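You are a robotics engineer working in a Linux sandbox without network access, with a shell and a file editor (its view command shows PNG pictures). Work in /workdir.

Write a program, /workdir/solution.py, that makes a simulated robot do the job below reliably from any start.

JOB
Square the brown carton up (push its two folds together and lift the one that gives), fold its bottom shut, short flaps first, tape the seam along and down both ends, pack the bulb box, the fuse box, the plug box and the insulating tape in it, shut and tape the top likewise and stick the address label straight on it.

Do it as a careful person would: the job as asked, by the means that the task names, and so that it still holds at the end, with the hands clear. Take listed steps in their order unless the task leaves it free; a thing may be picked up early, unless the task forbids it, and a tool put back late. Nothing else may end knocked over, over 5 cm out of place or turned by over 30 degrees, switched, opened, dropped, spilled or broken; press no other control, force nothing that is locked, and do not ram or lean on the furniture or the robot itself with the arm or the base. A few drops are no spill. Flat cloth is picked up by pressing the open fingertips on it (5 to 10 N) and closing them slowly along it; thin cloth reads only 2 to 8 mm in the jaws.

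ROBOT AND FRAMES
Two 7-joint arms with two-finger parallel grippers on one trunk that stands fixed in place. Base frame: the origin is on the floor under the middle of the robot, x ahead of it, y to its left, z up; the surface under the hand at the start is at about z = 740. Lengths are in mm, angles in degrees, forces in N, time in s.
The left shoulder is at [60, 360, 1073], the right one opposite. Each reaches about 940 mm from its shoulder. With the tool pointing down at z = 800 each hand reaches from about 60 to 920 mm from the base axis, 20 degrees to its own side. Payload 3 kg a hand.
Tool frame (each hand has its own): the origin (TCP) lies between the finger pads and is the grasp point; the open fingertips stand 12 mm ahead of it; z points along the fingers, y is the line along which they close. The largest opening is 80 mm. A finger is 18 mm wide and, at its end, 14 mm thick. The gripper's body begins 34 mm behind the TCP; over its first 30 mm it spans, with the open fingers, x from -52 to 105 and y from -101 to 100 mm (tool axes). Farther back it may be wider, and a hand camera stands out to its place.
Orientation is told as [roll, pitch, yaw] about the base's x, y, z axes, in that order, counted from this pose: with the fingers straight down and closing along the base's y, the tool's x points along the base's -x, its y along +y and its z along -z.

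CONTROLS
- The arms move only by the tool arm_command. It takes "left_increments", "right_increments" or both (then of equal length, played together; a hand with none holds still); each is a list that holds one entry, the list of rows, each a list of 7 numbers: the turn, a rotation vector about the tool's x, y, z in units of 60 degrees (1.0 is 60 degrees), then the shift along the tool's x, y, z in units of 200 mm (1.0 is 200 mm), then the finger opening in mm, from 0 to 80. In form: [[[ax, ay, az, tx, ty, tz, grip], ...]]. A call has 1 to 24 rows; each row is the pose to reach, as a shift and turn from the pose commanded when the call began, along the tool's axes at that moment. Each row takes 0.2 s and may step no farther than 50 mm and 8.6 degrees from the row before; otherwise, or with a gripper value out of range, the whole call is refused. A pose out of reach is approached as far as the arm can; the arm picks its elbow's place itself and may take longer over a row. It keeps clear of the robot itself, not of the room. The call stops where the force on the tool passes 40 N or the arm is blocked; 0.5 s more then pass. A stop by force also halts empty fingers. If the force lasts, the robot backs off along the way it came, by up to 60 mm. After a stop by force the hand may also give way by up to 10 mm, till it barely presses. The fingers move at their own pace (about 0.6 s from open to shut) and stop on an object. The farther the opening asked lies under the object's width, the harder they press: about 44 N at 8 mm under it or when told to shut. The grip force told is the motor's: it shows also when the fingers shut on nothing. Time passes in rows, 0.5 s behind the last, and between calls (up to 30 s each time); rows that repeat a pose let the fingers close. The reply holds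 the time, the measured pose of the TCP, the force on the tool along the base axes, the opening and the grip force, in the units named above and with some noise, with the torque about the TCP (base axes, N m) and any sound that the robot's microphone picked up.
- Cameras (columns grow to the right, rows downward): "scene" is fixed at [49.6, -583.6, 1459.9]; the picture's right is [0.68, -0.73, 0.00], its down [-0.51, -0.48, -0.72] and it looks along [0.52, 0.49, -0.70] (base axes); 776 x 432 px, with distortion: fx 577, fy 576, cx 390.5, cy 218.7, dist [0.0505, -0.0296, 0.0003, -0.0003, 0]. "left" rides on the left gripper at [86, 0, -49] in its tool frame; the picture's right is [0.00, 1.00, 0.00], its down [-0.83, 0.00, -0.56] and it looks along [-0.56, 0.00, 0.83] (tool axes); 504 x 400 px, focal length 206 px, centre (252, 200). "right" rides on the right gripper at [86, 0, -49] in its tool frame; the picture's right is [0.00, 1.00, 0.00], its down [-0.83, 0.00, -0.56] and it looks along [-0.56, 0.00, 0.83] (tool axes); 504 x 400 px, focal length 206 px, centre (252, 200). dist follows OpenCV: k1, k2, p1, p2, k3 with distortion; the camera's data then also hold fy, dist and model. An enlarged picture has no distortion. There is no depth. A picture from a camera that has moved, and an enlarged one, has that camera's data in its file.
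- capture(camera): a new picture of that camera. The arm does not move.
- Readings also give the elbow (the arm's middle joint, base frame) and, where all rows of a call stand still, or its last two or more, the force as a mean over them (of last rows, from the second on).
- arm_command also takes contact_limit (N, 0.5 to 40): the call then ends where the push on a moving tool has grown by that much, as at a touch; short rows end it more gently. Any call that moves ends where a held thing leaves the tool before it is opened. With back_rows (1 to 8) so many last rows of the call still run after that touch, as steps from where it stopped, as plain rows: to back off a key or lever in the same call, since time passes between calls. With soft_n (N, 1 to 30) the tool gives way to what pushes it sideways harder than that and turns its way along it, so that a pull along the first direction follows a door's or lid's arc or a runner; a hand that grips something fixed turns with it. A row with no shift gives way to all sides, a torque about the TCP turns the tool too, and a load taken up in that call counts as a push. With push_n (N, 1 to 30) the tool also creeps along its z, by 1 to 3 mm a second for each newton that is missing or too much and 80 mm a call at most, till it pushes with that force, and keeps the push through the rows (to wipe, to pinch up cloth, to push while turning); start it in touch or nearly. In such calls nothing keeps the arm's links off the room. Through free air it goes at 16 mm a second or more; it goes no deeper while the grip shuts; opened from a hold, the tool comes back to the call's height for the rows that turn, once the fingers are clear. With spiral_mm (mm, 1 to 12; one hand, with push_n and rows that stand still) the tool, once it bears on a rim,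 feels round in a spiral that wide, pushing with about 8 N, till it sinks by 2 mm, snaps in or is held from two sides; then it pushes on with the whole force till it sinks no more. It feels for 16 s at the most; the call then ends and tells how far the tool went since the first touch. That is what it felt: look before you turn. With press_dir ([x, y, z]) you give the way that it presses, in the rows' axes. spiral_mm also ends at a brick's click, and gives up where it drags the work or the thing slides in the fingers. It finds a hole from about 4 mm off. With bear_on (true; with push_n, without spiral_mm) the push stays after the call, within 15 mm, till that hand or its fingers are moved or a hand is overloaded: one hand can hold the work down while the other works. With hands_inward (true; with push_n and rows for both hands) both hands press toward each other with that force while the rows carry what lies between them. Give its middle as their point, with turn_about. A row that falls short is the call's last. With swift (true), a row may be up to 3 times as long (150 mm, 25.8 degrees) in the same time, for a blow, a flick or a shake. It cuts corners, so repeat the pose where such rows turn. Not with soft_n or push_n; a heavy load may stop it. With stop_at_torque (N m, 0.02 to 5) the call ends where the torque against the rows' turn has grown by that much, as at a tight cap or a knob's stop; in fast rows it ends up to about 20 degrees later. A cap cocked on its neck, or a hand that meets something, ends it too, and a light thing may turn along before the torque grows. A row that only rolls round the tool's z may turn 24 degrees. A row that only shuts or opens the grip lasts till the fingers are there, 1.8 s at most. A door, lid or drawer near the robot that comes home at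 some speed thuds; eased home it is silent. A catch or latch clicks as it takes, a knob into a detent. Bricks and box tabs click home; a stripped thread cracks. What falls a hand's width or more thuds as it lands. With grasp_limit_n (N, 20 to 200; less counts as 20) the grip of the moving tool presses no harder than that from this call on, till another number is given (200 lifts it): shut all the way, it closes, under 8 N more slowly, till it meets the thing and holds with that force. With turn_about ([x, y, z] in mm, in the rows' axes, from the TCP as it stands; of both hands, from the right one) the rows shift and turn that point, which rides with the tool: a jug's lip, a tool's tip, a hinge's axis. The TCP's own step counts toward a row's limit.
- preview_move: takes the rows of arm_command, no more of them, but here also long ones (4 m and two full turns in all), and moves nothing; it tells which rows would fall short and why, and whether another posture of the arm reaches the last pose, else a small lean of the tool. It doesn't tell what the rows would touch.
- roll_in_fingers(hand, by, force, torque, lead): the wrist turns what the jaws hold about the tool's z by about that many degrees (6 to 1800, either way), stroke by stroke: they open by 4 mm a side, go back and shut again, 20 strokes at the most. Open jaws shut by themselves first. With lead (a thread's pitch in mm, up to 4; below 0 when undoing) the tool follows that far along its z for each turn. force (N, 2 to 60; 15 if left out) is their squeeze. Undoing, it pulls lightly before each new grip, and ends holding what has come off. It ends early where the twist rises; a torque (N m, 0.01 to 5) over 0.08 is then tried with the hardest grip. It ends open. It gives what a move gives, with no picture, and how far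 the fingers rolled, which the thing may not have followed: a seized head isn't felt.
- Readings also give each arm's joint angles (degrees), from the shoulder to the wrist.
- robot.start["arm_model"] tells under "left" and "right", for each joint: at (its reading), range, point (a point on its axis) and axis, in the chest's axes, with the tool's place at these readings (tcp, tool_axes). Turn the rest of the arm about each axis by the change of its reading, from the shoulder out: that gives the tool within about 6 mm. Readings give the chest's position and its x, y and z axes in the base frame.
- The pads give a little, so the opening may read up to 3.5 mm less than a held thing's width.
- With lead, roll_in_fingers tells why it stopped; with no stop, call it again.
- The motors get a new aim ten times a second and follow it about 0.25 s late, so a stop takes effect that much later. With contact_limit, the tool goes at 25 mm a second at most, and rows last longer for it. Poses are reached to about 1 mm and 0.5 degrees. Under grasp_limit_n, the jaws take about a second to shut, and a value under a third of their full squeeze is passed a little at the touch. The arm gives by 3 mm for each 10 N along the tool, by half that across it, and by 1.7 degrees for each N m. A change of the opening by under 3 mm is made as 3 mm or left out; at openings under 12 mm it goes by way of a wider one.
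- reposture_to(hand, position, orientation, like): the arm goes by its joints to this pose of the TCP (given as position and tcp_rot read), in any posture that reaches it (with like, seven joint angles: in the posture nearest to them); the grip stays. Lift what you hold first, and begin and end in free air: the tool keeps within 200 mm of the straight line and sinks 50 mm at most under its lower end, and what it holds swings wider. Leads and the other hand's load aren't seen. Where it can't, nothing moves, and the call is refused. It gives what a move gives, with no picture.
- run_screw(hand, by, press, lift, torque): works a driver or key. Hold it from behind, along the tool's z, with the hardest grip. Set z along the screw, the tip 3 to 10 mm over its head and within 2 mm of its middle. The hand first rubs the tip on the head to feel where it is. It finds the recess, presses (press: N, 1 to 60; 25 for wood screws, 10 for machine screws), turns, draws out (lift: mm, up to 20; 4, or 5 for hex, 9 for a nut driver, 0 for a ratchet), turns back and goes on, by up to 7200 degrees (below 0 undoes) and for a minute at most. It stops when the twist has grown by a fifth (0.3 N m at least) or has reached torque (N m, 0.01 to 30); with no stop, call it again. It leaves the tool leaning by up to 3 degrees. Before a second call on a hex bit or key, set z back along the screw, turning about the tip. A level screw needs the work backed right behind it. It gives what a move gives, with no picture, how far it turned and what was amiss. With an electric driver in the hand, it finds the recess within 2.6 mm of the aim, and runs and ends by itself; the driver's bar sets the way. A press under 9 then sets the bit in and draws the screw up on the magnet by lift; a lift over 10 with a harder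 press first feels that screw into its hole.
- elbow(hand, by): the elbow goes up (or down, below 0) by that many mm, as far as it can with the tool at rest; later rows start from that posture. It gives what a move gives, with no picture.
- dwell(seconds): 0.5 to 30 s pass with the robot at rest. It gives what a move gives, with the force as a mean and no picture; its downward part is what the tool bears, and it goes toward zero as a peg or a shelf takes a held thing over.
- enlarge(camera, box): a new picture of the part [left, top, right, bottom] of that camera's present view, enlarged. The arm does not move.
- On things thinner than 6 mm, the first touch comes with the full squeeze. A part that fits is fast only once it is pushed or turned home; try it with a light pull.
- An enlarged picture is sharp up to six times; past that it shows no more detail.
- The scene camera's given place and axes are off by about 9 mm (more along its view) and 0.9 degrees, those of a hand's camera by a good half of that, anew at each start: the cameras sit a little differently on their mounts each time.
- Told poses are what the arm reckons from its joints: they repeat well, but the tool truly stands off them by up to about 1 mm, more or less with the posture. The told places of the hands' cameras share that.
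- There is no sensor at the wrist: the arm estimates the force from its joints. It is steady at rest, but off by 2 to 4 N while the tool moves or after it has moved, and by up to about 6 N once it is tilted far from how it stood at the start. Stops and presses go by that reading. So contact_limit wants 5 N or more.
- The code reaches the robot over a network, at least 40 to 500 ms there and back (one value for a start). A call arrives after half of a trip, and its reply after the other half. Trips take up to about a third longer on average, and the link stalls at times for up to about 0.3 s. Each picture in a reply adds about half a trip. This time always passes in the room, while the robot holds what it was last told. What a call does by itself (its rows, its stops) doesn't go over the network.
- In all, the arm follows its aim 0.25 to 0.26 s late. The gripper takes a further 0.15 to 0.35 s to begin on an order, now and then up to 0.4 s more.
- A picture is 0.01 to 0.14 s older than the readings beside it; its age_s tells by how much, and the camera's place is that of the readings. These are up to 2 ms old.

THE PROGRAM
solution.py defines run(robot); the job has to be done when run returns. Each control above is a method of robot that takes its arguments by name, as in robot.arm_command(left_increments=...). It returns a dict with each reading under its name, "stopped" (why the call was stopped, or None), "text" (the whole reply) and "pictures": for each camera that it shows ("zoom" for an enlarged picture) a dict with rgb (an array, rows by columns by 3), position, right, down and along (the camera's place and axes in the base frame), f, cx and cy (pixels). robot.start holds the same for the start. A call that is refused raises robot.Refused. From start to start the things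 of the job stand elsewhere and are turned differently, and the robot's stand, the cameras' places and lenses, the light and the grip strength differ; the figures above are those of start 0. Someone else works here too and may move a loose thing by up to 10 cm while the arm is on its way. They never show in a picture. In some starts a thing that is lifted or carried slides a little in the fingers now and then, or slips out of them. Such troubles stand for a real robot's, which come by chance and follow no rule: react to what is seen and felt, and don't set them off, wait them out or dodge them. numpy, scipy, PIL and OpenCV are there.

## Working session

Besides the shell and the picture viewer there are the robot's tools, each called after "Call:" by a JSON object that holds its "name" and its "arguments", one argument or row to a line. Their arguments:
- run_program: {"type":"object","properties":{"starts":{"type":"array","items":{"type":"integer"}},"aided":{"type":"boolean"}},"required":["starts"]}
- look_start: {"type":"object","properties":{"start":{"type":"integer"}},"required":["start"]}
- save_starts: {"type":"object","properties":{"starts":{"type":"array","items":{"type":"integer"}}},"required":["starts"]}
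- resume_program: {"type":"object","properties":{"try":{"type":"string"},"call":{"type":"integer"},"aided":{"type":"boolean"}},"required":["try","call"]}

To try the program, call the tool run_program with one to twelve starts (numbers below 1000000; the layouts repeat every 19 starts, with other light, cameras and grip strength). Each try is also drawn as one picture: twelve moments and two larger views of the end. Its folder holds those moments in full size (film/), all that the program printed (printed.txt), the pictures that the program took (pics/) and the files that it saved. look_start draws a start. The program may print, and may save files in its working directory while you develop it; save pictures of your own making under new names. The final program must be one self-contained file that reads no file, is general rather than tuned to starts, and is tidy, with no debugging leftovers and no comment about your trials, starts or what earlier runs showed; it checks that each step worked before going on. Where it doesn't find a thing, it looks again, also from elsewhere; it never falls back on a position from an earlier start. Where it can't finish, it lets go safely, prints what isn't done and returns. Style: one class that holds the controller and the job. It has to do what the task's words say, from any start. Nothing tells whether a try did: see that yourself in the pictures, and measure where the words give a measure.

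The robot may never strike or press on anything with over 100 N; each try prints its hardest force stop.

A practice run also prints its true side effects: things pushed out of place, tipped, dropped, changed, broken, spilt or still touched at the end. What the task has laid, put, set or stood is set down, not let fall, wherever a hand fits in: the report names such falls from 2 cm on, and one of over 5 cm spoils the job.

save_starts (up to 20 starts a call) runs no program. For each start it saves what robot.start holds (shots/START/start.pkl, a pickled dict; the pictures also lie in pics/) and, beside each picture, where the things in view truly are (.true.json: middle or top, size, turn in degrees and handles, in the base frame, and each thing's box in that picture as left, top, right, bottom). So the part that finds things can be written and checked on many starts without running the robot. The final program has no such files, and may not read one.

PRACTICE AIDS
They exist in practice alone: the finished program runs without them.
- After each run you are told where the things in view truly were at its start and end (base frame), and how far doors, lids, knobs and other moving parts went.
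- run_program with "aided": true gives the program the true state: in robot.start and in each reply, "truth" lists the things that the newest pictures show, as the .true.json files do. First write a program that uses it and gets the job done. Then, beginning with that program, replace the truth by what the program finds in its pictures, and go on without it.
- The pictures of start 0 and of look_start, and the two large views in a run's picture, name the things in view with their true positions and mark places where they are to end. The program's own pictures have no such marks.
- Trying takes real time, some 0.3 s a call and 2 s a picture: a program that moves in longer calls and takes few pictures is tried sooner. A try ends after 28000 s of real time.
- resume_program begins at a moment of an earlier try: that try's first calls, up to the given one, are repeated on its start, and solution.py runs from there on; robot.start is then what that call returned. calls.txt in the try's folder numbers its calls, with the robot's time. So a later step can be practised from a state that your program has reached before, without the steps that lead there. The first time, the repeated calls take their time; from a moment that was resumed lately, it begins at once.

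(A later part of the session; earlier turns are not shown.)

```bash
cd /workdir && wc -l src/*.py && cat src/a_head.py src/b_motion.py
```

```text
   305 src/a_head.py
   344 src/b_motion.py
   233 src/c2_find.py
   217 src/c_vision.py
   813 src/d_job.py
   148 src/dev.py
  2060 total
"""Erects a flat carton, packs it, tapes it and labels it, with two arms.

Lengths are in mm, angles in degrees.  A pose is (position, axes, finger opening).  A place is
(x, y, yaw) on the table.  A solid is (centre, axes, half sizes, colour, number of sides).
"""
import functools
import itertools

import cv2
import numpy as np
from scipy.spatial.transform import Rotation

TABLE = 740.0
AHEAD, LEFT, UP = np.eye(3)
ORIGIN = np.zeros(3)
FINGERS_DOWN = np.diag([-1.0, 1.0, -1.0])
HANDS = ('left', 'right')
SIDE = {'left': 1, 'right': -1}

# The hand camera in the tool frame: its place, and its right, down and along as columns.
CAMERA_AT = np.array([86.0, 0.0, -49.0])
CAMERA_AXES = np.array([[0.0, -0.8269, -0.5623], [1.0, 0.0, 0.0], [0.0, -0.5623, 0.8269]])

# Mean and spread of log(red / green) and log(blue / green).
COLOURS = {
    'kraft': (0.21, -0.40, 0.11, 0.14), 'wood': (0.60, -0.60, 0.14, 0.35),
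    'white': (0.01, -0.07, 0.08, 0.08), 'slate': (-0.12, 0.10, 0.14, 0.16),
    'yellow': (0.15, -1.05, 0.12, 0.35), 'red': (0.88, -0.15, 0.35, 0.13),
    'blue': (-0.45, 0.40, 0.22, 0.18), 'green': (-0.62, -0.60, 0.30, 0.25),
    'orange': (0.43, -0.85, 0.10, 0.25),
}

# The carton: inner half sizes, card thickness, half heights of the walls, lengths of the flaps.
HALF_LENGTH, HALF_WIDTH, CARD = 110.0, 75.0, 3.5
LONG_WALL, SHORT_WALL, LONG_FLAP, SHORT_FLAP = 50.5, 46.5, 75.0, 77.0
MIDDLE_LEVEL = {'lying': TABLE + HALF_WIDTH + CARD, 'inverted': TABLE + LONG_WALL + LONG_FLAP,
                'on end': TABLE + HALF_LENGTH + CARD, 'upright': TABLE + LONG_WALL + CARD / 2}
OPEN, SHUT = (0, 0, 0, 0), (90, 90, 90, 90)

# Size and colour of what is packed.
GOODS = {
    'bulb box': ((85, 40, 40), 'yellow'), 'fuse box': ((66, 42, 24), 'red'),
    'plug box': ((60, 52, 40), 'blue'), 'insulating tape': ((54, 54, 19), 'green'),
}
# Where each goes in the carton: how far left of its middle, on what, and how long it may lie across.
SLOTS = {'bulb box': (-29, None, 85), 'fuse box': (-32, 'bulb box', 66),
         'plug box': (45, None, 54), 'insulating tape': (42, 'plug box', 54)}
LABEL_LEVEL, LABEL_ASIDE = TABLE + 75, 36.0

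# The tape gun, in the frame of a hand that comes square on its handle: its roller, and spheres (x, y, z, radius)
# that fill it.  Its seat is how it lies in the jaws: shifted along x and z, and pitched.  It is taken at the
# pitch to which its weight would turn it.
GUN_SEAT = np.array([22.8, -7.0, 17.3])
ROLLER, ROLLER_RADIUS = np.array([-194.2, -36.5, 0.0]), 12.0
ROLLER_OUT = HALF_LENGTH + CARD + ROLLER_RADIUS
GUN_SPHERES = np.array([(-91, 27, 0, 56), (-160, -15, 0, 28), (-188, -32, 0, 20), (45, 0, 0, 18), (88, 0, 0, 18)])

# A comfortable posture, the spread of the postures that are tried, and where an idle hand waits.
EASY_POSTURE = np.array([0.0, -10, 0, 125, 0, 65, -20])
POSTURE_SPREAD = np.array([45.0, 30, 45, 15, 85, 30, 70])
PARKED = {hand: (np.array([330.0, 560 * SIDE[hand], 1130]), FINGERS_DOWN, 80) for hand in HANDS}
ARM, UPPER_ARM, FOREARM, WRIST, WRIST_AND_HAND = np.s_[:11, :6, 6:12, 10:11, 11:]
TRUNK = (np.array([[0.0, 0, 900]]), np.array([150.0]))
NO_LOAD = np.zeros((0, 4))
NO_GO = 100


def vec(*values):
    return np.array(values, float)


def unit(v):
    return v / np.linalg.norm(v)


def sin(deg):
    return np.sin(np.radians(deg))


def cos(deg):
    return np.cos(np.radians(deg))


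def wrap(deg, period=360):
    return (deg + period / 2) % period - period / 2


def heading(deg):
    return vec(cos(deg), sin(deg), 0)


def about(axis, deg):
    return Rotation.from_rotvec(np.radians(deg) * np.asarray(axis, float)).as_matrix()


def yawed(deg):
    return np.array([[cos(deg), -sin(deg), 0], [sin(deg), cos(deg), 0], [0, 0, 1]])


def axes_from(z, y):
    return np.column_stack([np.cross(y, z), y, z])


def roll_pitch_yaw(turn):
    yaw = np.degrees(np.arctan2(turn[1, 0], turn[0, 0]))
    rest = yawed(-yaw) @ turn
    return np.r_[np.degrees(np.arctan2((-rest[1, 2], -rest[2, 0]), (rest[1, 1], rest[0, 0]))), yaw]


def angle_between(first, second):
    return np.degrees(np.arccos(np.clip((np.sum(first * second) - 1) / 2, -1, 1)))


def solid(centre, half, axes=np.eye(3), colour=None, sides=4):
    return vec(*centre), axes, vec(*half), colour, sides


def moved(solids, origin, axes):
    return [(origin + axes @ c, axes @ a, *rest) for c, a, *rest in solids]


def placed(solids, place):
    return moved(solids, vec(place[0], place[1], TABLE), yawed(place[2]))


def stacked(solids):
    return (np.array([s[i] for s in solids]) for i in range(3))


def carton_shape(stance, skew=0.0, flaps=OPEN):
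    """The carton's panels over the origin.  The flaps (long, short, long, short) are the upper
    ones, as angles from open toward shut.  Its length runs along x unless it stands on end."""
    width = HALF_WIDTH * vec(sin(skew), cos(skew), 0)
    length = vec(HALF_LENGTH, 0, 0)
    corners = [-length - width, length - width, length + width, width - length]
    lower = 90 if stance in ('on end', 'upright') else 0
    panels = []
    for i in range(4):
        start, end = corners[i], corners[(i + 1) % 4]
        along, half = unit(end - start), np.linalg.norm(end - start) / 2
        inward = np.cross(UP, along)
        middle = (start + end) / 2 - inward * CARD / 2
        hinge, flap = (SHORT_WALL, SHORT_FLAP) if i % 2 else (LONG_WALL, LONG_FLAP)
        panels.append(solid(middle, (half, CARD / 2, hinge), axes_from(UP, inward), 'kraft'))
        for way, angle in ((1, flaps[i]), (-1, lower)):
            tip = way * UP * cos(angle) + inward * sin(angle)
            panels.append(solid(middle + way * hinge * UP + tip * flap / 2, (half - 2, CARD / 2, flap / 2),
                                axes_from(tip, np.cross(tip, along)), 'kraft'))
    if stance == 'lying':
        return moved(panels, UP * (width[1] + CARD), about(AHEAD, 90))
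    return moved(panels, UP * (MIDDLE_LEVEL[stance] - TABLE), about(LEFT, -90 if stance == 'on end' else 0))


def goods_shape(name, size):
    return [solid(UP * size[2] / 2, vec(*size) / 2, colour=GOODS[name][1], sides=24 if 'tape' in name else 4)]


def gun_shape():
    """The tape gun on its side, from the spot where its handle is gripped: handle, roll, hub, nose."""
    return [solid((-33, 0, 29), (64, 9, 15), colour='red'),
            solid((90, 24.5, 27.5), (53, 53, 25), colour='orange', sides=24),
            solid((90, 24.5, 52.8), (38, 38, 0.2), colour='red', sides=24),
            solid((175, -22, 29), (34, 24, 29))]


def held_gun_shape(seat):
    """The tape gun in the tool frame."""
    axes = about(LEFT, seat[2]) @ FINGERS_DOWN
    return moved(gun_shape(), vec(seat[0], 0, seat[1]) - 29 * axes[:, 2], axes)


def label_shape():
    """The label, its length along x, and the feeder under it."""
    return [solid((0, 0, LABEL_LEVEL - TABLE), (57, 38, 0.2), colour='white'),
            solid((26, 0, 37), (59, 60, 37))]


def leaflet_shape():
    """The standing leaflet, from the middle of its foot; it leans toward x."""
    lean = about(LEFT, 28.5)
    return [solid(lean @ vec(1, 0, 151), (1, 210.5, 151), lean, 'white')]


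def prism(sides):
    """Corners, and normals of the side faces, of a prism of half size one."""
    turns = np.arange(sides) * 360 / sides
    radius = 2 ** 0.5 if sides == 4 else 1
    corners = radius * np.column_stack([cos(turns - 180 / sides), sin(turns - 180 / sides)])
    return corners, np.column_stack([cos(turns), sin(turns)])


def ray_depths(eye, points, solids):
    """Where the ray to each point enters each solid, as a share of the way; inf where it misses."""
    centres, axes, halves = stacked(solids)
    halves = halves * np.array([[1, 1, 1] if s[4] == 4 else [0.85, 0.85, 1] for s in solids])
    origin = np.einsum('sji,sj->si', axes, eye - centres)
    way = np.einsum('sji,nj->nsi', axes, points - eye) + 1e-9
    one, two = (-halves - origin) / way, (halves - origin) / way
    enter, leave = np.minimum(one, two).max(-1), np.maximum(one, two).min(-1)
    return np.where((enter < leave) & (leave > 0), enter, np.inf)


def gaps(points, solids):
    """Distance of each point from the nearest solid."""
    least = np.full(points.shape[:-1], np.inf)
    for centre, axes, half, _, sides in solids:
        local = (points - centre) @ axes
        out = np.abs(local) - half
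        if sides > 4:
            out = np.stack([np.hypot(local[..., 0], local[..., 1]) - half[0], out[..., 2]], -1)
        outside = np.maximum(out, 0)
        least = np.minimum(least, np.sqrt((outside * outside).sum(-1)) + np.minimum(out.max(-1), 0))
    return least


def corners_of(solids):
    signs = np.array(list(itertools.product((-1, 1), repeat=3)))
    return np.vstack([centre + signs * half @ axes.T for centre, axes, half, _, _ in solids])


def bounds(solids):
    low, high = corners_of(solids).min(0), corners_of(solids).max(0)
    return solid((low + high) / 2, (high - low) / 2)


def hand_spheres(opening):
    """Spheres (x, y, z, radius) that fill the hand, its camera and its wrist, in the tool frame."""
    spheres = [(-42, 0, -62, 22), (92, 0, -66, 21), (55, 0, -82, 10), (0, 0, -130, 48), (0, 0, -185, 52),
               (0, 0, -240, 52)]
    spheres += [(0, y, z, 21) for y in np.linspace(-84, 84, 7) for z in (-55, -82)]
    for k in (-1, 1):
        spheres += [(0, k * (opening / 2 + 5), 3, 10), (0, k * (opening / 2 + 14), -22, 12),
                    (0, k * 92, -46, 15), (0, k * 70, -130, 26)]
    return np.array(spheres)


def hand_points(opening):
    """Points on the edges of the hand's body, its block, its camera and its fingers, in the tool frame."""
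    boxes = [((-20, -104, -100), (20, 104, -34)), ((-55, -17, -80), (-31, 17, -44)), ((74, -14, -82), (111, 14, -49)),
             ((-44, -30, -200), (44, 30, -110))]
    for k in (-1, 1):
        boxes += [((-9, k * opening / 2, -8), (9, k * (opening / 2 + 13), 12)),
                  ((-10, k * opening / 2, -34), (10, k * (opening / 2 + 24), -22))]
    return np.array([point for low, high in boxes for point in itertools.product(
        *(np.linspace(a, b, int(abs(b - a) / 25) + 2) for a, b in zip(low, high)))])


def penalty(value, good, bad):
    """Nothing while a value is on the good side, 10 at the bad mark, and very much beyond that."""
    share = np.maximum((good - value) / (good - bad), 0)
    return 10 * np.minimum(share, 3) ** 2 + 100 * (share > 1)


def rows_between(start, leg, step, turn):
    """Steps of the hands from their poses through those of a leg, all hands in time."""
    paths = {hand: leg[hand] for hand in HANDS if hand in leg}
    rows, last = {hand: [] for hand in paths}, dict(start)
    for i in range(max(len(path) for path in paths.values())):
        goals = {hand: path[min(i, len(path) - 1)] for hand, path in paths.items()}
        count = int(max(max(np.linalg.norm(goal[0] - last[hand][0]) / step,
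                            angle_between(goal[1], last[hand][1]) / turn) for hand, goal in goals.items()) + 0.999)
        for hand, (position, axes, opening) in goals.items():
            swing = Rotation.from_matrix(last[hand][1].T @ axes).as_rotvec()
            rows[hand] += [(last[hand][0] + share * (position - last[hand][0]),
                            last[hand][1] @ Rotation.from_rotvec(share * swing).as_matrix(), opening)
                           for share in np.linspace(0, 1, max(count, 1) + 1)[1:]]
        last.update(goals)
    return rows


def increment(start, pose):
    """A row of arm_command."""
    turn = np.degrees(Rotation.from_matrix(start[1].T @ pose[1]).as_rotvec())
    return np.r_[turn / 60, (pose[0] - start[0]) @ start[1] / 200, pose[2]].tolist()


def at_place(legs, place):
    """Legs that were laid out round the origin, for a place."""
    shift, axes = vec(place[0], place[1], 0), yawed(place[2])
    return [{key: [(shift + axes @ p, axes @ a, o) for p, a, o in value] if key in HANDS else value
             for key, value in leg.items()} for leg in legs]


def touching(point, axes, spot, opening):
    """The pose that brings a spot of the tool frame to a point."""
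    return point - axes @ spot, axes, opening


def shifted(pose, shift, opening=None):
    return pose[0] + shift, pose[1], pose[2] if opening is None else opening


def leaning(hand, lean):
    """Fingers down and closing along y, with the hand leaning out to its own side."""
    return about(AHEAD, -SIDE[hand] * lean) @ FINGERS_DOWN


def both(pose_of, rows, **pace):
    """A leg in which both hands go through pose_of(hand, *row)."""
    return dict({hand: [pose_of(hand, *row) for row in rows] for hand in HANDS}, **pace)


class Packer:
    """The controller of both arms and their cameras, and the job."""

    def __init__(self, robot):
        self.robot = robot
        self.now = robot.start
        self.rng = np.random.default_rng(1)
        self.chains = {hand: self.chain_of(robot.start, hand) for hand in HANDS}
        self.aim = {hand: (*self.pose(hand), min(self.opening(hand), 80)) for hand in HANDS}
        self.trail = []
        self.loads = {hand: NO_LOAD for hand in HANDS}
        self.held = None
        self.mounts = {hand: np.zeros(6) for hand in HANDS}
        self.lens = {hand: {key: robot.start['pictures'][hand][key] for key in ('f', 'cx', 'cy')} for hand in HANDS}
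        self.things = {}
        self.places = {}
        self.sizes = {name: size for name, (size, _) in GOODS.items()}
        self.desk = None
        self.stance, self.skew, self.flaps = 'lying', 88.0, np.zeros(4)
        self.seat, self.gun_home, self.strokes = GUN_SEAT, None, 0
        self.packed = {}

    # ------------------------------------------------------------------ moving

    def pose(self, hand):
        turn = Rotation.from_euler('xyz', self.now[hand + '_tcp_rot'], degrees=True)
        return vec(*self.now[hand + '_position']), turn.as_matrix() @ FINGERS_DOWN

    def angles(self, hand):
        return vec(*self.now[hand + '_joint angles'])

    def opening(self, hand):
        return self.now[hand + '_gripper_width']

    def move(self, step=30, turn=7, hold=0, wait=0, options=None, **paths):
        """Runs one leg: the hands through their poses, then rows at rest.  False if it was cut short."""
        paths = rows_between(self.aim, paths, step, turn)
        rows = [dict(self.aim, **dict(zip(paths, poses))) for poses in zip(*paths.values())]
        rows += rows[-1:] * hold
        for first in range(0, len(rows), 24):
            batch = rows[first:first + 24]
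            increments = {hand + '_increments': [[increment(self.aim[hand], row[hand]) for row in batch]]
                          for hand in paths}
            self.now = self.robot.arm_command(**increments, **(options or {}))
            if self.now['stopped'] or 'out of reach' in self.now['text']:
                last = np.argmin([sum(np.linalg.norm(row[hand][0] - self.pose(hand)[0]) for hand in paths)
< truncated lines 357-411 >
...      turn = roll_pitch_yaw(axes @ FINGERS_DOWN)
        self.now = self.robot.reposture_to(hand=hand, position=position.tolist(), orientation=turn.tolist(),
                                           like=angles.tolist())
        reached = self.pose(hand) if self.now['stopped'] else (position, axes)
        self.aim = dict(self.aim, **{hand: (*reached, self.aim[hand][2])})
        self.trail = []
        if self.now['stopped']:
            raise RuntimeError(self.now['stopped'])

    def stage(self, legs, but=('carton',)):
        """Brings the hands to the first poses of the legs, in postures from which they can run them,
        clear of all things but the named ones.  An idle hand is parked."""
        postures = {}
        if legs:
            (cost,), (postures,) = self.rate(legs, [ORIGIN], 150, True, but)
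            if cost >= NO_GO:
                raise RuntimeError('no posture of the arms fits')
        firsts = {hand: next((leg[hand][0] for leg in legs if hand in leg), PARKED[hand]) for hand in HANDS}
        goals = {hand: postures[hand] if hand in postures else self.parked(hand) for hand in HANDS}
        for attempt in range(4):
            try:
                for hand, route in self.routes(goals, attempt):
                    for angles in route:
                        last = np.allclose(angles, goals[hand])
                        if np.abs(angles - self.angles(hand)).max() > 4 or (last and hand in postures):
                            self.reposture(hand, angles, firsts[hand] if last else None)
                return
            except self.robot.Refused:
                continue
        raise RuntimeError('no free way for the arms')

    def routes(self, goals, caution):
        """Routes for both arms, one after the other; with caution, by way of a parked arm and of detours."""
        start = {hand: self.angles(hand) for hand in HANDS}

        def gap(hand, angles, other):
            return self.gap_between(self.arm_spheres(hand, angles), self.arm_spheres(HANDS[hand == 'left'], other))

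        needed = min(60, gap('left', goals['left'], goals['right']) - 5)
        plans = [[(first, start[first], goals[first], start[second]), (second, start[second], goals[second], goals[first])]
                 for first, second in (HANDS, HANDS[::-1]) if not caution]
        for first, second in (HANDS, HANDS[::-1])[::-1 if caution % 2 else 1]:
            aside = self.parked(first)
            plans.append([(first, start[first], aside, start[second]), (second, start[second], goals[second], aside),
                          (first, aside, goals[first], goals[second])])
        for plan in plans:
            if all(gap(hand, goal, other) > needed for hand, _, goal, other in plan):
                routes = [(move[0], self.route(*move, caution > 1)) for move in plan]
                if all(route for _, route in routes):
                    return routes
        raise RuntimeError('no free way for the arms')

    def perform(self, legs, but=('carton',)):
        self.stage(legs, but)
        self.play(legs)

    # ------------------------------------------------------------------ planning

    @staticmethod
    def chain_of(start, hand):
        model, chest, origin = start['arm_model'][hand], np.array(start['chest axes']), vec(*start['chest position'])
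        axes = np.array([unit(axis @ chest) for axis in np.array(model['axis'])])
        crosses = np.array([np.cross(np.eye(3), axis) for axis in axes])
        return {'at': vec(*model['at']), 'axes': axes, 'points': origin + np.array(model['point']) @ chest,
                'crosses': crosses, 'squares': crosses @ crosses, 'range': np.array(model['range']).T,
                'tcp': origin + vec(*model['tcp']) @ chest, 'tool': (np.array(model['tool_axes']) @ chest).T}

    def forward(self, hand, angles):
        """For many postures: the tool's position and axes, and each joint's axis and a point on it."""
        chain = self.chains[hand]
        change = (angles - chain['at'])[..., None, None]
        turns = np.eye(3) + sin(change) * chain['crosses'] + (1 - cos(change)) * chain['squares']
        turn, shift = np.tile(np.eye(3), (len(angles), 1, 1)), 0
        axes, points = [], []
        for i in range(7):
            axes.append(turn @ chain['axes'][i])
            points.append(turn @ chain['points'][i] + shift)
            turn = turn @ turns[:, i]
            shift = points[-1] - turn @ chain['points'][i]
        return turn @ chain['tcp'] + shift, turn @ chain['tool'], np.stack(axes, 1), np.stack(points, 1)

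    def toward(self, hand, angles, positions, frames):
        """One least-change step of many postures toward their poses, and how far off they were."""
        tcp, tool, axes, points = self.forward(hand, angles)
        turn = frames @ tool.transpose(0, 2, 1)
        swing = (turn[:, [2, 0, 1], [1, 2, 0]] - turn[:, [1, 2, 0], [2, 0, 1]]) / 2
        size = np.linalg.norm(swing, axis=1, keepdims=True) + 1e-9
        swing *= np.arctan2(size, (np.trace(turn, axis1=1, axis2=2)[:, None] - 1) / 2) / size
        error = np.hstack([(positions - tcp) / 300, swing])
        slopes = np.concatenate([np.cross(axes, tcp[:, None] - points) / 300, axes], 2)
        change = (slopes @ np.linalg.solve(slopes.transpose(0, 2, 1) @ slopes + 1e-4 * np.eye(6), error[..., None]))
        change = np.degrees(change[..., 0])
        change /= np.maximum(np.abs(change).max(1, keepdims=True) / 30, 1)
        return angles + change, 300 * np.linalg.norm(error, axis=1)

    def arm_spheres(self, hand, angles):
        """Centres and radii of spheres that fill the arm from its base out, the hand and its load."""
        tcp, tool, axes, joints = self.forward(hand, angles.reshape(-1, 7))
        shoulder, bend, elbow, wrist = (joints[:, i] for i in (0, 2, 3, 5))
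        links = [shoulder - 240 * UP, shoulder - 120 * UP, shoulder - 76 * axes[:, 1], shoulder + 76 * axes[:, 1],
                 (shoulder + bend) / 2, bend, elbow - 50 * axes[:, 3], elbow + 50 * axes[:, 3]]
        links += [wrist + share * (elbow - wrist) for share in (0.65, 0.3, 0)]
        links += [wrist + 0.15 * (elbow - wrist) + 75 * axes[:, 5]]
        spheres = np.vstack([hand_spheres(60), self.loads[hand]])
        centres = np.concatenate([np.stack(links, 1), tcp[:, None] + spheres[:, :3] @ tool.transpose(0, 2, 1)], 1)
        radii = np.r_[72, 72, 72, 72, 70, 70, 60, 60, 60, 58, 64, 50, spheres[:, 3]]
        return centres.reshape(angles.shape[:-1] + (-1, 3)), radii

    @staticmethod
    def part_of(spheres, part):
        return spheres[0][..., part, :], spheres[1][part]

    def own_gap(self, spheres):
        return np.minimum(self.gap_between(self.part_of(spheres, UPPER_ARM), self.part_of(spheres, WRIST_AND_HAND)),
                          self.gap_between(self.part_of(spheres, WRIST), TRUNK))

    @staticmethod
    def gap_between(one, other):
        """Least gap between two sets of spheres, each (centres, radii)."""
        squares = ((one[0] ** 2).sum(-1)[..., None] + (other[0] ** 2).sum(-1)[..., None, :]
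                   - 2 * one[0] @ np.swapaxes(other[0], -1, -2))
        return (np.sqrt(np.maximum(squares, 0)) - one[1][:, None] - other[1]).min((-1, -2))

    def obstacles(self, *but):
        return [part for name, solids in self.things.items() if name not in but for part in solids]

    def postures_for(self, hand, positions, frames, tries, but):
        """Postures from which the arm follows each of many paths.  Gives for each its path's number,
        its cost, and the joint angles on the way."""
        low, high = self.chains[hand]['range']
        seeds = EASY_POSTURE + POSTURE_SPREAD * np.random.default_rng(2).normal(size=(tries, 7))
        seeds[:2] = self.angles(hand), EASY_POSTURE
        owners = np.repeat(np.arange(positions.shape[1]), tries)
        angles = np.tile(seeds, (positions.shape[1], 1))
        for _ in range(16):
            angles, off = self.toward(hand, np.clip(angles, low + 8, high - 8), positions[0, owners], frames[0, owners])
        found = np.flatnonzero(off < 2)
        found = found[np.unique(np.column_stack([owners, angles // 12])[found], axis=0, return_index=True)[1]]
        owners, way, worst = owners[found], [angles[found]], np.zeros(len(found))
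        for position, frame in zip(positions[1:], frames[1:]):
            angles, _ = self.toward(hand, way[-1], position[owners], frame[owners])
            angles, off = self.toward(hand, angles, position[owners], frame[owners])
            way.append(angles)
            worst = np.maximum(worst, off)
        way = np.array(way)
        costs = (penalty(np.minimum(way - low - vec(0, 0, 0, 12, 0, 0, 0), high - way).min((0, 2)), 18, 2)
                 + penalty(np.abs(np.diff(way, axis=0, prepend=way[:1])).max((0, 2)), 20, 40) + NO_GO * (worst > 20)
                 + 0.3 * (((way - EASY_POSTURE) / POSTURE_SPREAD) ** 2).mean(0).sum(1))
        fit = costs < NO_GO
        owners, costs, way = owners[fit], costs[fit], way[:, fit]
        if len(owners):
            spheres = self.arm_spheres(hand, way[::2])
            centres, radii = self.part_of(spheres, FOREARM)
            room = np.minimum(gaps(centres, self.obstacles(*but)), centres[..., 2] - TABLE) - radii
            costs += penalty(room.min((0, 2)), 45, 5) + penalty(self.own_gap(spheres).min(0), 55, 12)
        return owners, costs, way

    def rate(self, legs, places, tries=16, from_here=False, but=('carton',)):
        """What it costs to run the legs at each of the places, and the best postures to begin from."""
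        rows = {hand: [next(leg[hand][0] for leg in legs if hand in leg)]
                for hand in HANDS if any(hand in leg for leg in legs)}
        for leg in legs:
            start = {hand: path[-1] for hand, path in rows.items()}
            steps = rows_between(start, {hand: leg.get(hand, [start[hand]]) for hand in rows}, 15, 4)
            count = len(next(iter(steps.values())))
            for i in range(count):
                apart = max(max(np.linalg.norm(steps[hand][i][0] - path[-1][0]) / 45,
                                angle_between(steps[hand][i][1], path[-1][1]) / 10) for hand, path in rows.items())
                if apart > (1 if i < count - 1 else 0.2):
                    for hand, path in rows.items():
                        path.append(steps[hand][i])
        turns = np.array([yawed(place[2]) for place in places])
        costs, paths = np.zeros(len(places)), {}
        for hand, path in rows.items():
            positions = np.array([turns @ pose[0] for pose in path]) + np.asarray(places) * (1, 1, 0)
            paths[hand] = positions, np.array([turns @ pose[1] for pose in path])
            room = np.inf
            for position, frame, pose in zip(*paths[hand], path):
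                spheres = np.vstack([hand_spheres(pose[2]), self.loads[hand]])
                centres = position[:, None] + spheres[:, :3] @ frame.transpose(0, 2, 1)
                room = np.minimum(room, (gaps(centres, self.obstacles(*but)) - spheres[:, 3]).min(1))
            costs += penalty(room, 25, 1)
        if len(rows) == 2:
            spheres = hand_spheres(80)
            left, right = (np.array([p + spheres[:, :3] @ a.T for p, a, _ in rows[hand]]) for hand in HANDS)
            costs += penalty(self.gap_between((left, spheres[:, 3]), (right, spheres[:, 3])).min(), 20, 0)
        clear = np.flatnonzero(costs < NO_GO)
        best = [None] * len(places)
        if not len(clear):
            return costs, best
        choices = {hand: self.postures_for(hand, p[:, clear], f[:, clear], tries, but) for hand, (p, f) in paths.items()}
        for number, index in enumerate(clear):
            options = {}
            for hand, (owners, cost, way) in choices.items():
                mine = np.flatnonzero(owners == number)
                cost = cost[mine] + from_here * 0.01 * np.abs(way[0, mine] - self.angles(hand)).max(1)
                order = cost.argsort()[:12 if from_here else 4]
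                options[hand] = cost[order], way[:, mine[order]]
            if min(len(cost) for cost, _ in options.values()) == 0:
                costs[index] += 3 * NO_GO
                continue
            total = next(iter(options.values()))[0]
            if len(options) == 2:
                left = self.arm_spheres('left', options['left'][1][::2, :, None])
                right = self.arm_spheres('right', options['right'][1][::2, None])
                gap = np.minimum(self.gap_between(self.part_of(left, ARM), right),
                                 self.gap_between(left, self.part_of(right, ARM))).min(0)
                total = options['left'][0][:, None] + options['right'][0] + penalty(gap, 90, 35)
            picks = np.unravel_index(total.argmin(), total.shape)
            costs[index] += total.min()
            best[index] = {hand: options[hand][1][0, pick] for hand, pick in zip(options, picks)}
        return costs, best

    def parked(self, hand):
        angles = EASY_POSTURE[None]
        for _ in range(12):
            angles, _ = self.toward(hand, angles, PARKED[hand][0][None], PARKED[hand][1][None])
        return angles[0]

    def route(self, hand, start, goal, other, detour):
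        """Postures, a short way apart, that lead to the goal clear of everything; None if there are none."""
        other = self.arm_spheres(HANDS[hand == 'left'], other)
        low, high = self.chains[hand]['range']

        def room(angles):
            spheres = self.arm_spheres(hand, angles)
            centres, radii = self.part_of(spheres, np.s_[FOREARM.start:])
            free = np.minimum(gaps(centres, self.obstacles()), centres[..., 2] - TABLE - 20) - radii
            return np.stack([free.min(-1), self.own_gap(spheres) - 15, self.gap_between(spheres, other) - 25], -1)

        needed = np.minimum(room(np.array([start, goal])).min(0) - 3, 35)
        vias = ((start + goal) / 2)[None]
        for spread in (0, 15, 30, 45)[detour:]:
            if spread:
                middles = np.where(self.rng.random((120, 1)) < 0.7, (start + goal) / 2, self.parked(hand))
                vias = np.clip(middles + spread * self.rng.normal(size=(120, 7)), low + 12, high - 12)
            shares = np.linspace(0, 1, 14)[:, None, None]
            ways = np.concatenate([start + shares * (vias - start), vias + shares * (goal - vias)])
            lengths = np.linalg.norm(vias - start, axis=1) + np.linalg.norm(goal - vias, axis=1)
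            lengths[(room(ways) < needed).any((0, 2))] = np.inf
            if np.isfinite(lengths.min()):
                stops = [start, vias[lengths.argmin()], goal] if spread else [start, goal]
                stride = 25 if len(self.loads[hand]) else 45
                return [angles for one, two in zip(stops, stops[1:])
                        for angles in np.linspace(one, two, int(np.abs(two - one).max() / stride) + 2)[1:]]
        return None
```

```bash
cd /workdir; ls
```

```text
base.py
d0.txt
d1.txt
dbg.py
dr.sh
dry
dry.py
dry2.py
dryall.txt
e1.py
e2.py
e3.py
e4.py
e5.py
e6.py
extra.json
gapat.py
gun.py
jm.py
k1.py
k2.py
k3.py
k4.py
k5.py
kin.py
last.sh
lastlog.py
lay.py
lb.py
lg.py
mk.py
mk.sh
mkworld.py
montage.py
mounts19.pkl
ortho.py
pics
pk.py
pr.py
runs
shots
show.py
smoke.py
solution.py
sq.py
src
src_072
start0
sv.py
t1.py
t10.py
t11.py
t12.py
t13.py
t14.py
t15.py
t16.py
t17.py
t18.py
t2.py
t3.py
t4.py
t5.py
t6.py
t7.py
t8.py
t9.py
top.py
tp.py
truth19.json
v
vt.py
world.py
x1.py
x2.py
x3.py
x4.py
x5.py
```

```bash
cd /workdir && sed -n 1,115p src/b_motion.py
```

```text
    def __init__(self, robot):
        self.robot = robot
        self.now = robot.start
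        self.rng = np.random.default_rng(1)
        self.chains = {hand: self.chain_of(robot.start, hand) for hand in HANDS}
        self.aim = {hand: (*self.pose(hand), min(self.opening(hand), 80)) for hand in HANDS}
        self.trail = []
        self.loads = {hand: NO_LOAD for hand in HANDS}
        self.held = None
        self.mounts = {hand: np.zeros(6) for hand in HANDS}
        self.lens = {hand: {key: robot.start['pictures'][hand][key] for key in ('f', 'cx', 'cy')} for hand in HANDS}
        self.things = {}
        self.places = {}
        self.sizes = {name: size for name, (size, _) in GOODS.items()}
        self.desk = None
        self.stance, self.skew, self.flaps = 'lying', 88.0, np.zeros(4)
        self.seat, self.gun_home, self.strokes = GUN_SEAT, None, 0
        self.packed = {}

    # ------------------------------------------------------------------ moving

    def pose(self, hand):
        turn = Rotation.from_euler('xyz', self.now[hand + '_tcp_rot'], degrees=True)
        return vec(*self.now[hand + '_position']), turn.as_matrix() @ FINGERS_DOWN

    def angles(self, hand):
        return vec(*self.now[hand + '_joint angles'])

    def opening(self, hand):
        return self.now[hand + '_gripper_width']

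    def move(self, step=30, turn=7, hold=0, wait=0, options=None, **paths):
        """Runs one leg: the hands through their poses, then rows at rest.  False if it was cut short."""
        paths = rows_between(self.aim, paths, step, turn)
        rows = [dict(self.aim, **dict(zip(paths, poses))) for poses in zip(*paths.values())]
        rows += rows[-1:] * hold
        for first in range(0, len(rows), 24):
            batch = rows[first:first + 24]
            increments = {hand + '_increments': [[increment(self.aim[hand], row[hand]) for row in batch]]
                          for hand in paths}
            self.now = self.robot.arm_command(**increments, **(options or {}))
            if self.now['stopped'] or 'out of reach' in self.now['text']:
                last = np.argmin([sum(np.linalg.norm(row[hand][0] - self.pose(hand)[0]) for hand in paths)
                                  for row in batch])
                self.trail += [self.aim] + batch[:last]
                self.aim = dict(self.aim, **{hand: (*self.pose(hand), batch[last][hand][2]) for hand in paths})
                return False
            self.trail += [self.aim] + batch[:-1]
            self.aim = batch[-1]
        if wait:
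            self.now = self.robot.dwell(seconds=wait)
        return True

    def play(self, legs):
        """Runs the legs.  If the last of several is out of reach, each hand goes as far as it can."""
        for leg in legs:
            if self.move(**leg):
                continue
            if self.now['stopped'] or leg is legs[0] or leg is not legs[-1]:
                raise RuntimeError(self.now['stopped'] or 'a pose is out of reach')
            for hand in leg.keys() & HANDS:
                if not self.move(**{hand: leg[hand]}):
                    self.move(**{hand: [shifted(self.aim[hand], 80 * UP)]})

    def grip(self, hand, opening, **options):
        self.play([{hand: [shifted(self.aim[hand], 0, opening)], 'hold': 4, 'options': options}])

    def feel(self, hand, poses, felt):
        """Steps through the poses till felt(change of the force, change of the opening).  Gives that pose's number."""
        force, opening = vec(*self.now[hand + '_force']), self.opening(hand)
        for number, pose in enumerate(poses):
            self.play([{hand: [pose], 'step': 3, 'hold': 2}])
            if felt(self.now[hand + '_force'] - force, self.opening(hand) - opening):
                return number
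        raise RuntimeError('the hand feels nothing where it should')

    def retrace(self):
        """Takes the hands back along the way they came since they were staged."""
        for _, rows in itertools.groupby(self.trail[::-1], lambda row: [row[hand][2] for hand in HANDS]):
            rows = list(rows)
            self.move(hold=3, **{hand: [shifted(self.aim[hand], 0, rows[0][hand][2])] for hand in HANDS})
            if not self.move(**{hand: [row[hand] for row in rows] for hand in HANDS}):
                self.rise()
                break
        self.trail = []

    def rise(self):
        """Takes the hands a little off the carton and straight up."""
        for hand in HANDS:
            pose = self.aim[hand]
            if pose[0][2] < 1080:
                away = 15 * unit((pose[0] - self.places['carton']) * (1, 1, 0))
                self.move(step=10, **{hand: [shifted(pose, away), shifted(pose, away + 150 * UP)]})
        self.trail = []

    def reposture(self, hand, angles, pose=None):
        position, axes = pose[:2] if pose else (part[0] for part in self.forward(hand, angles[None])[:2])
        turn = roll_pitch_yaw(axes @ FINGERS_DOWN)
        self.now = self.robot.reposture_to(hand=hand, position=position.tolist(), orientation=turn.tolist(),
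                                           like=angles.tolist())
        reached = self.pose(hand) if self.now['stopped'] else (position, axes)
        self.aim = dict(self.aim, **{hand: (*reached, self.aim[hand][2])})
        self.trail = []
        if self.now['stopped']:
            raise RuntimeError(self.now['stopped'])

    def stage(self, legs, but=('carton',)):
        """Brings the hands to the first poses of the legs, in postures from which they can run them,
        clear of all things but the named ones.  An idle hand is parked."""
        postures = {}
        if legs:
            (cost,), (postures,) = self.rate(legs, [ORIGIN], 150, True, but)
            if cost >= NO_GO:
                raise RuntimeError('no posture of the arms fits')
        firsts = {hand: next((leg[hand][0] for leg in legs if hand in leg), PARKED[hand]) for hand in HANDS}
```

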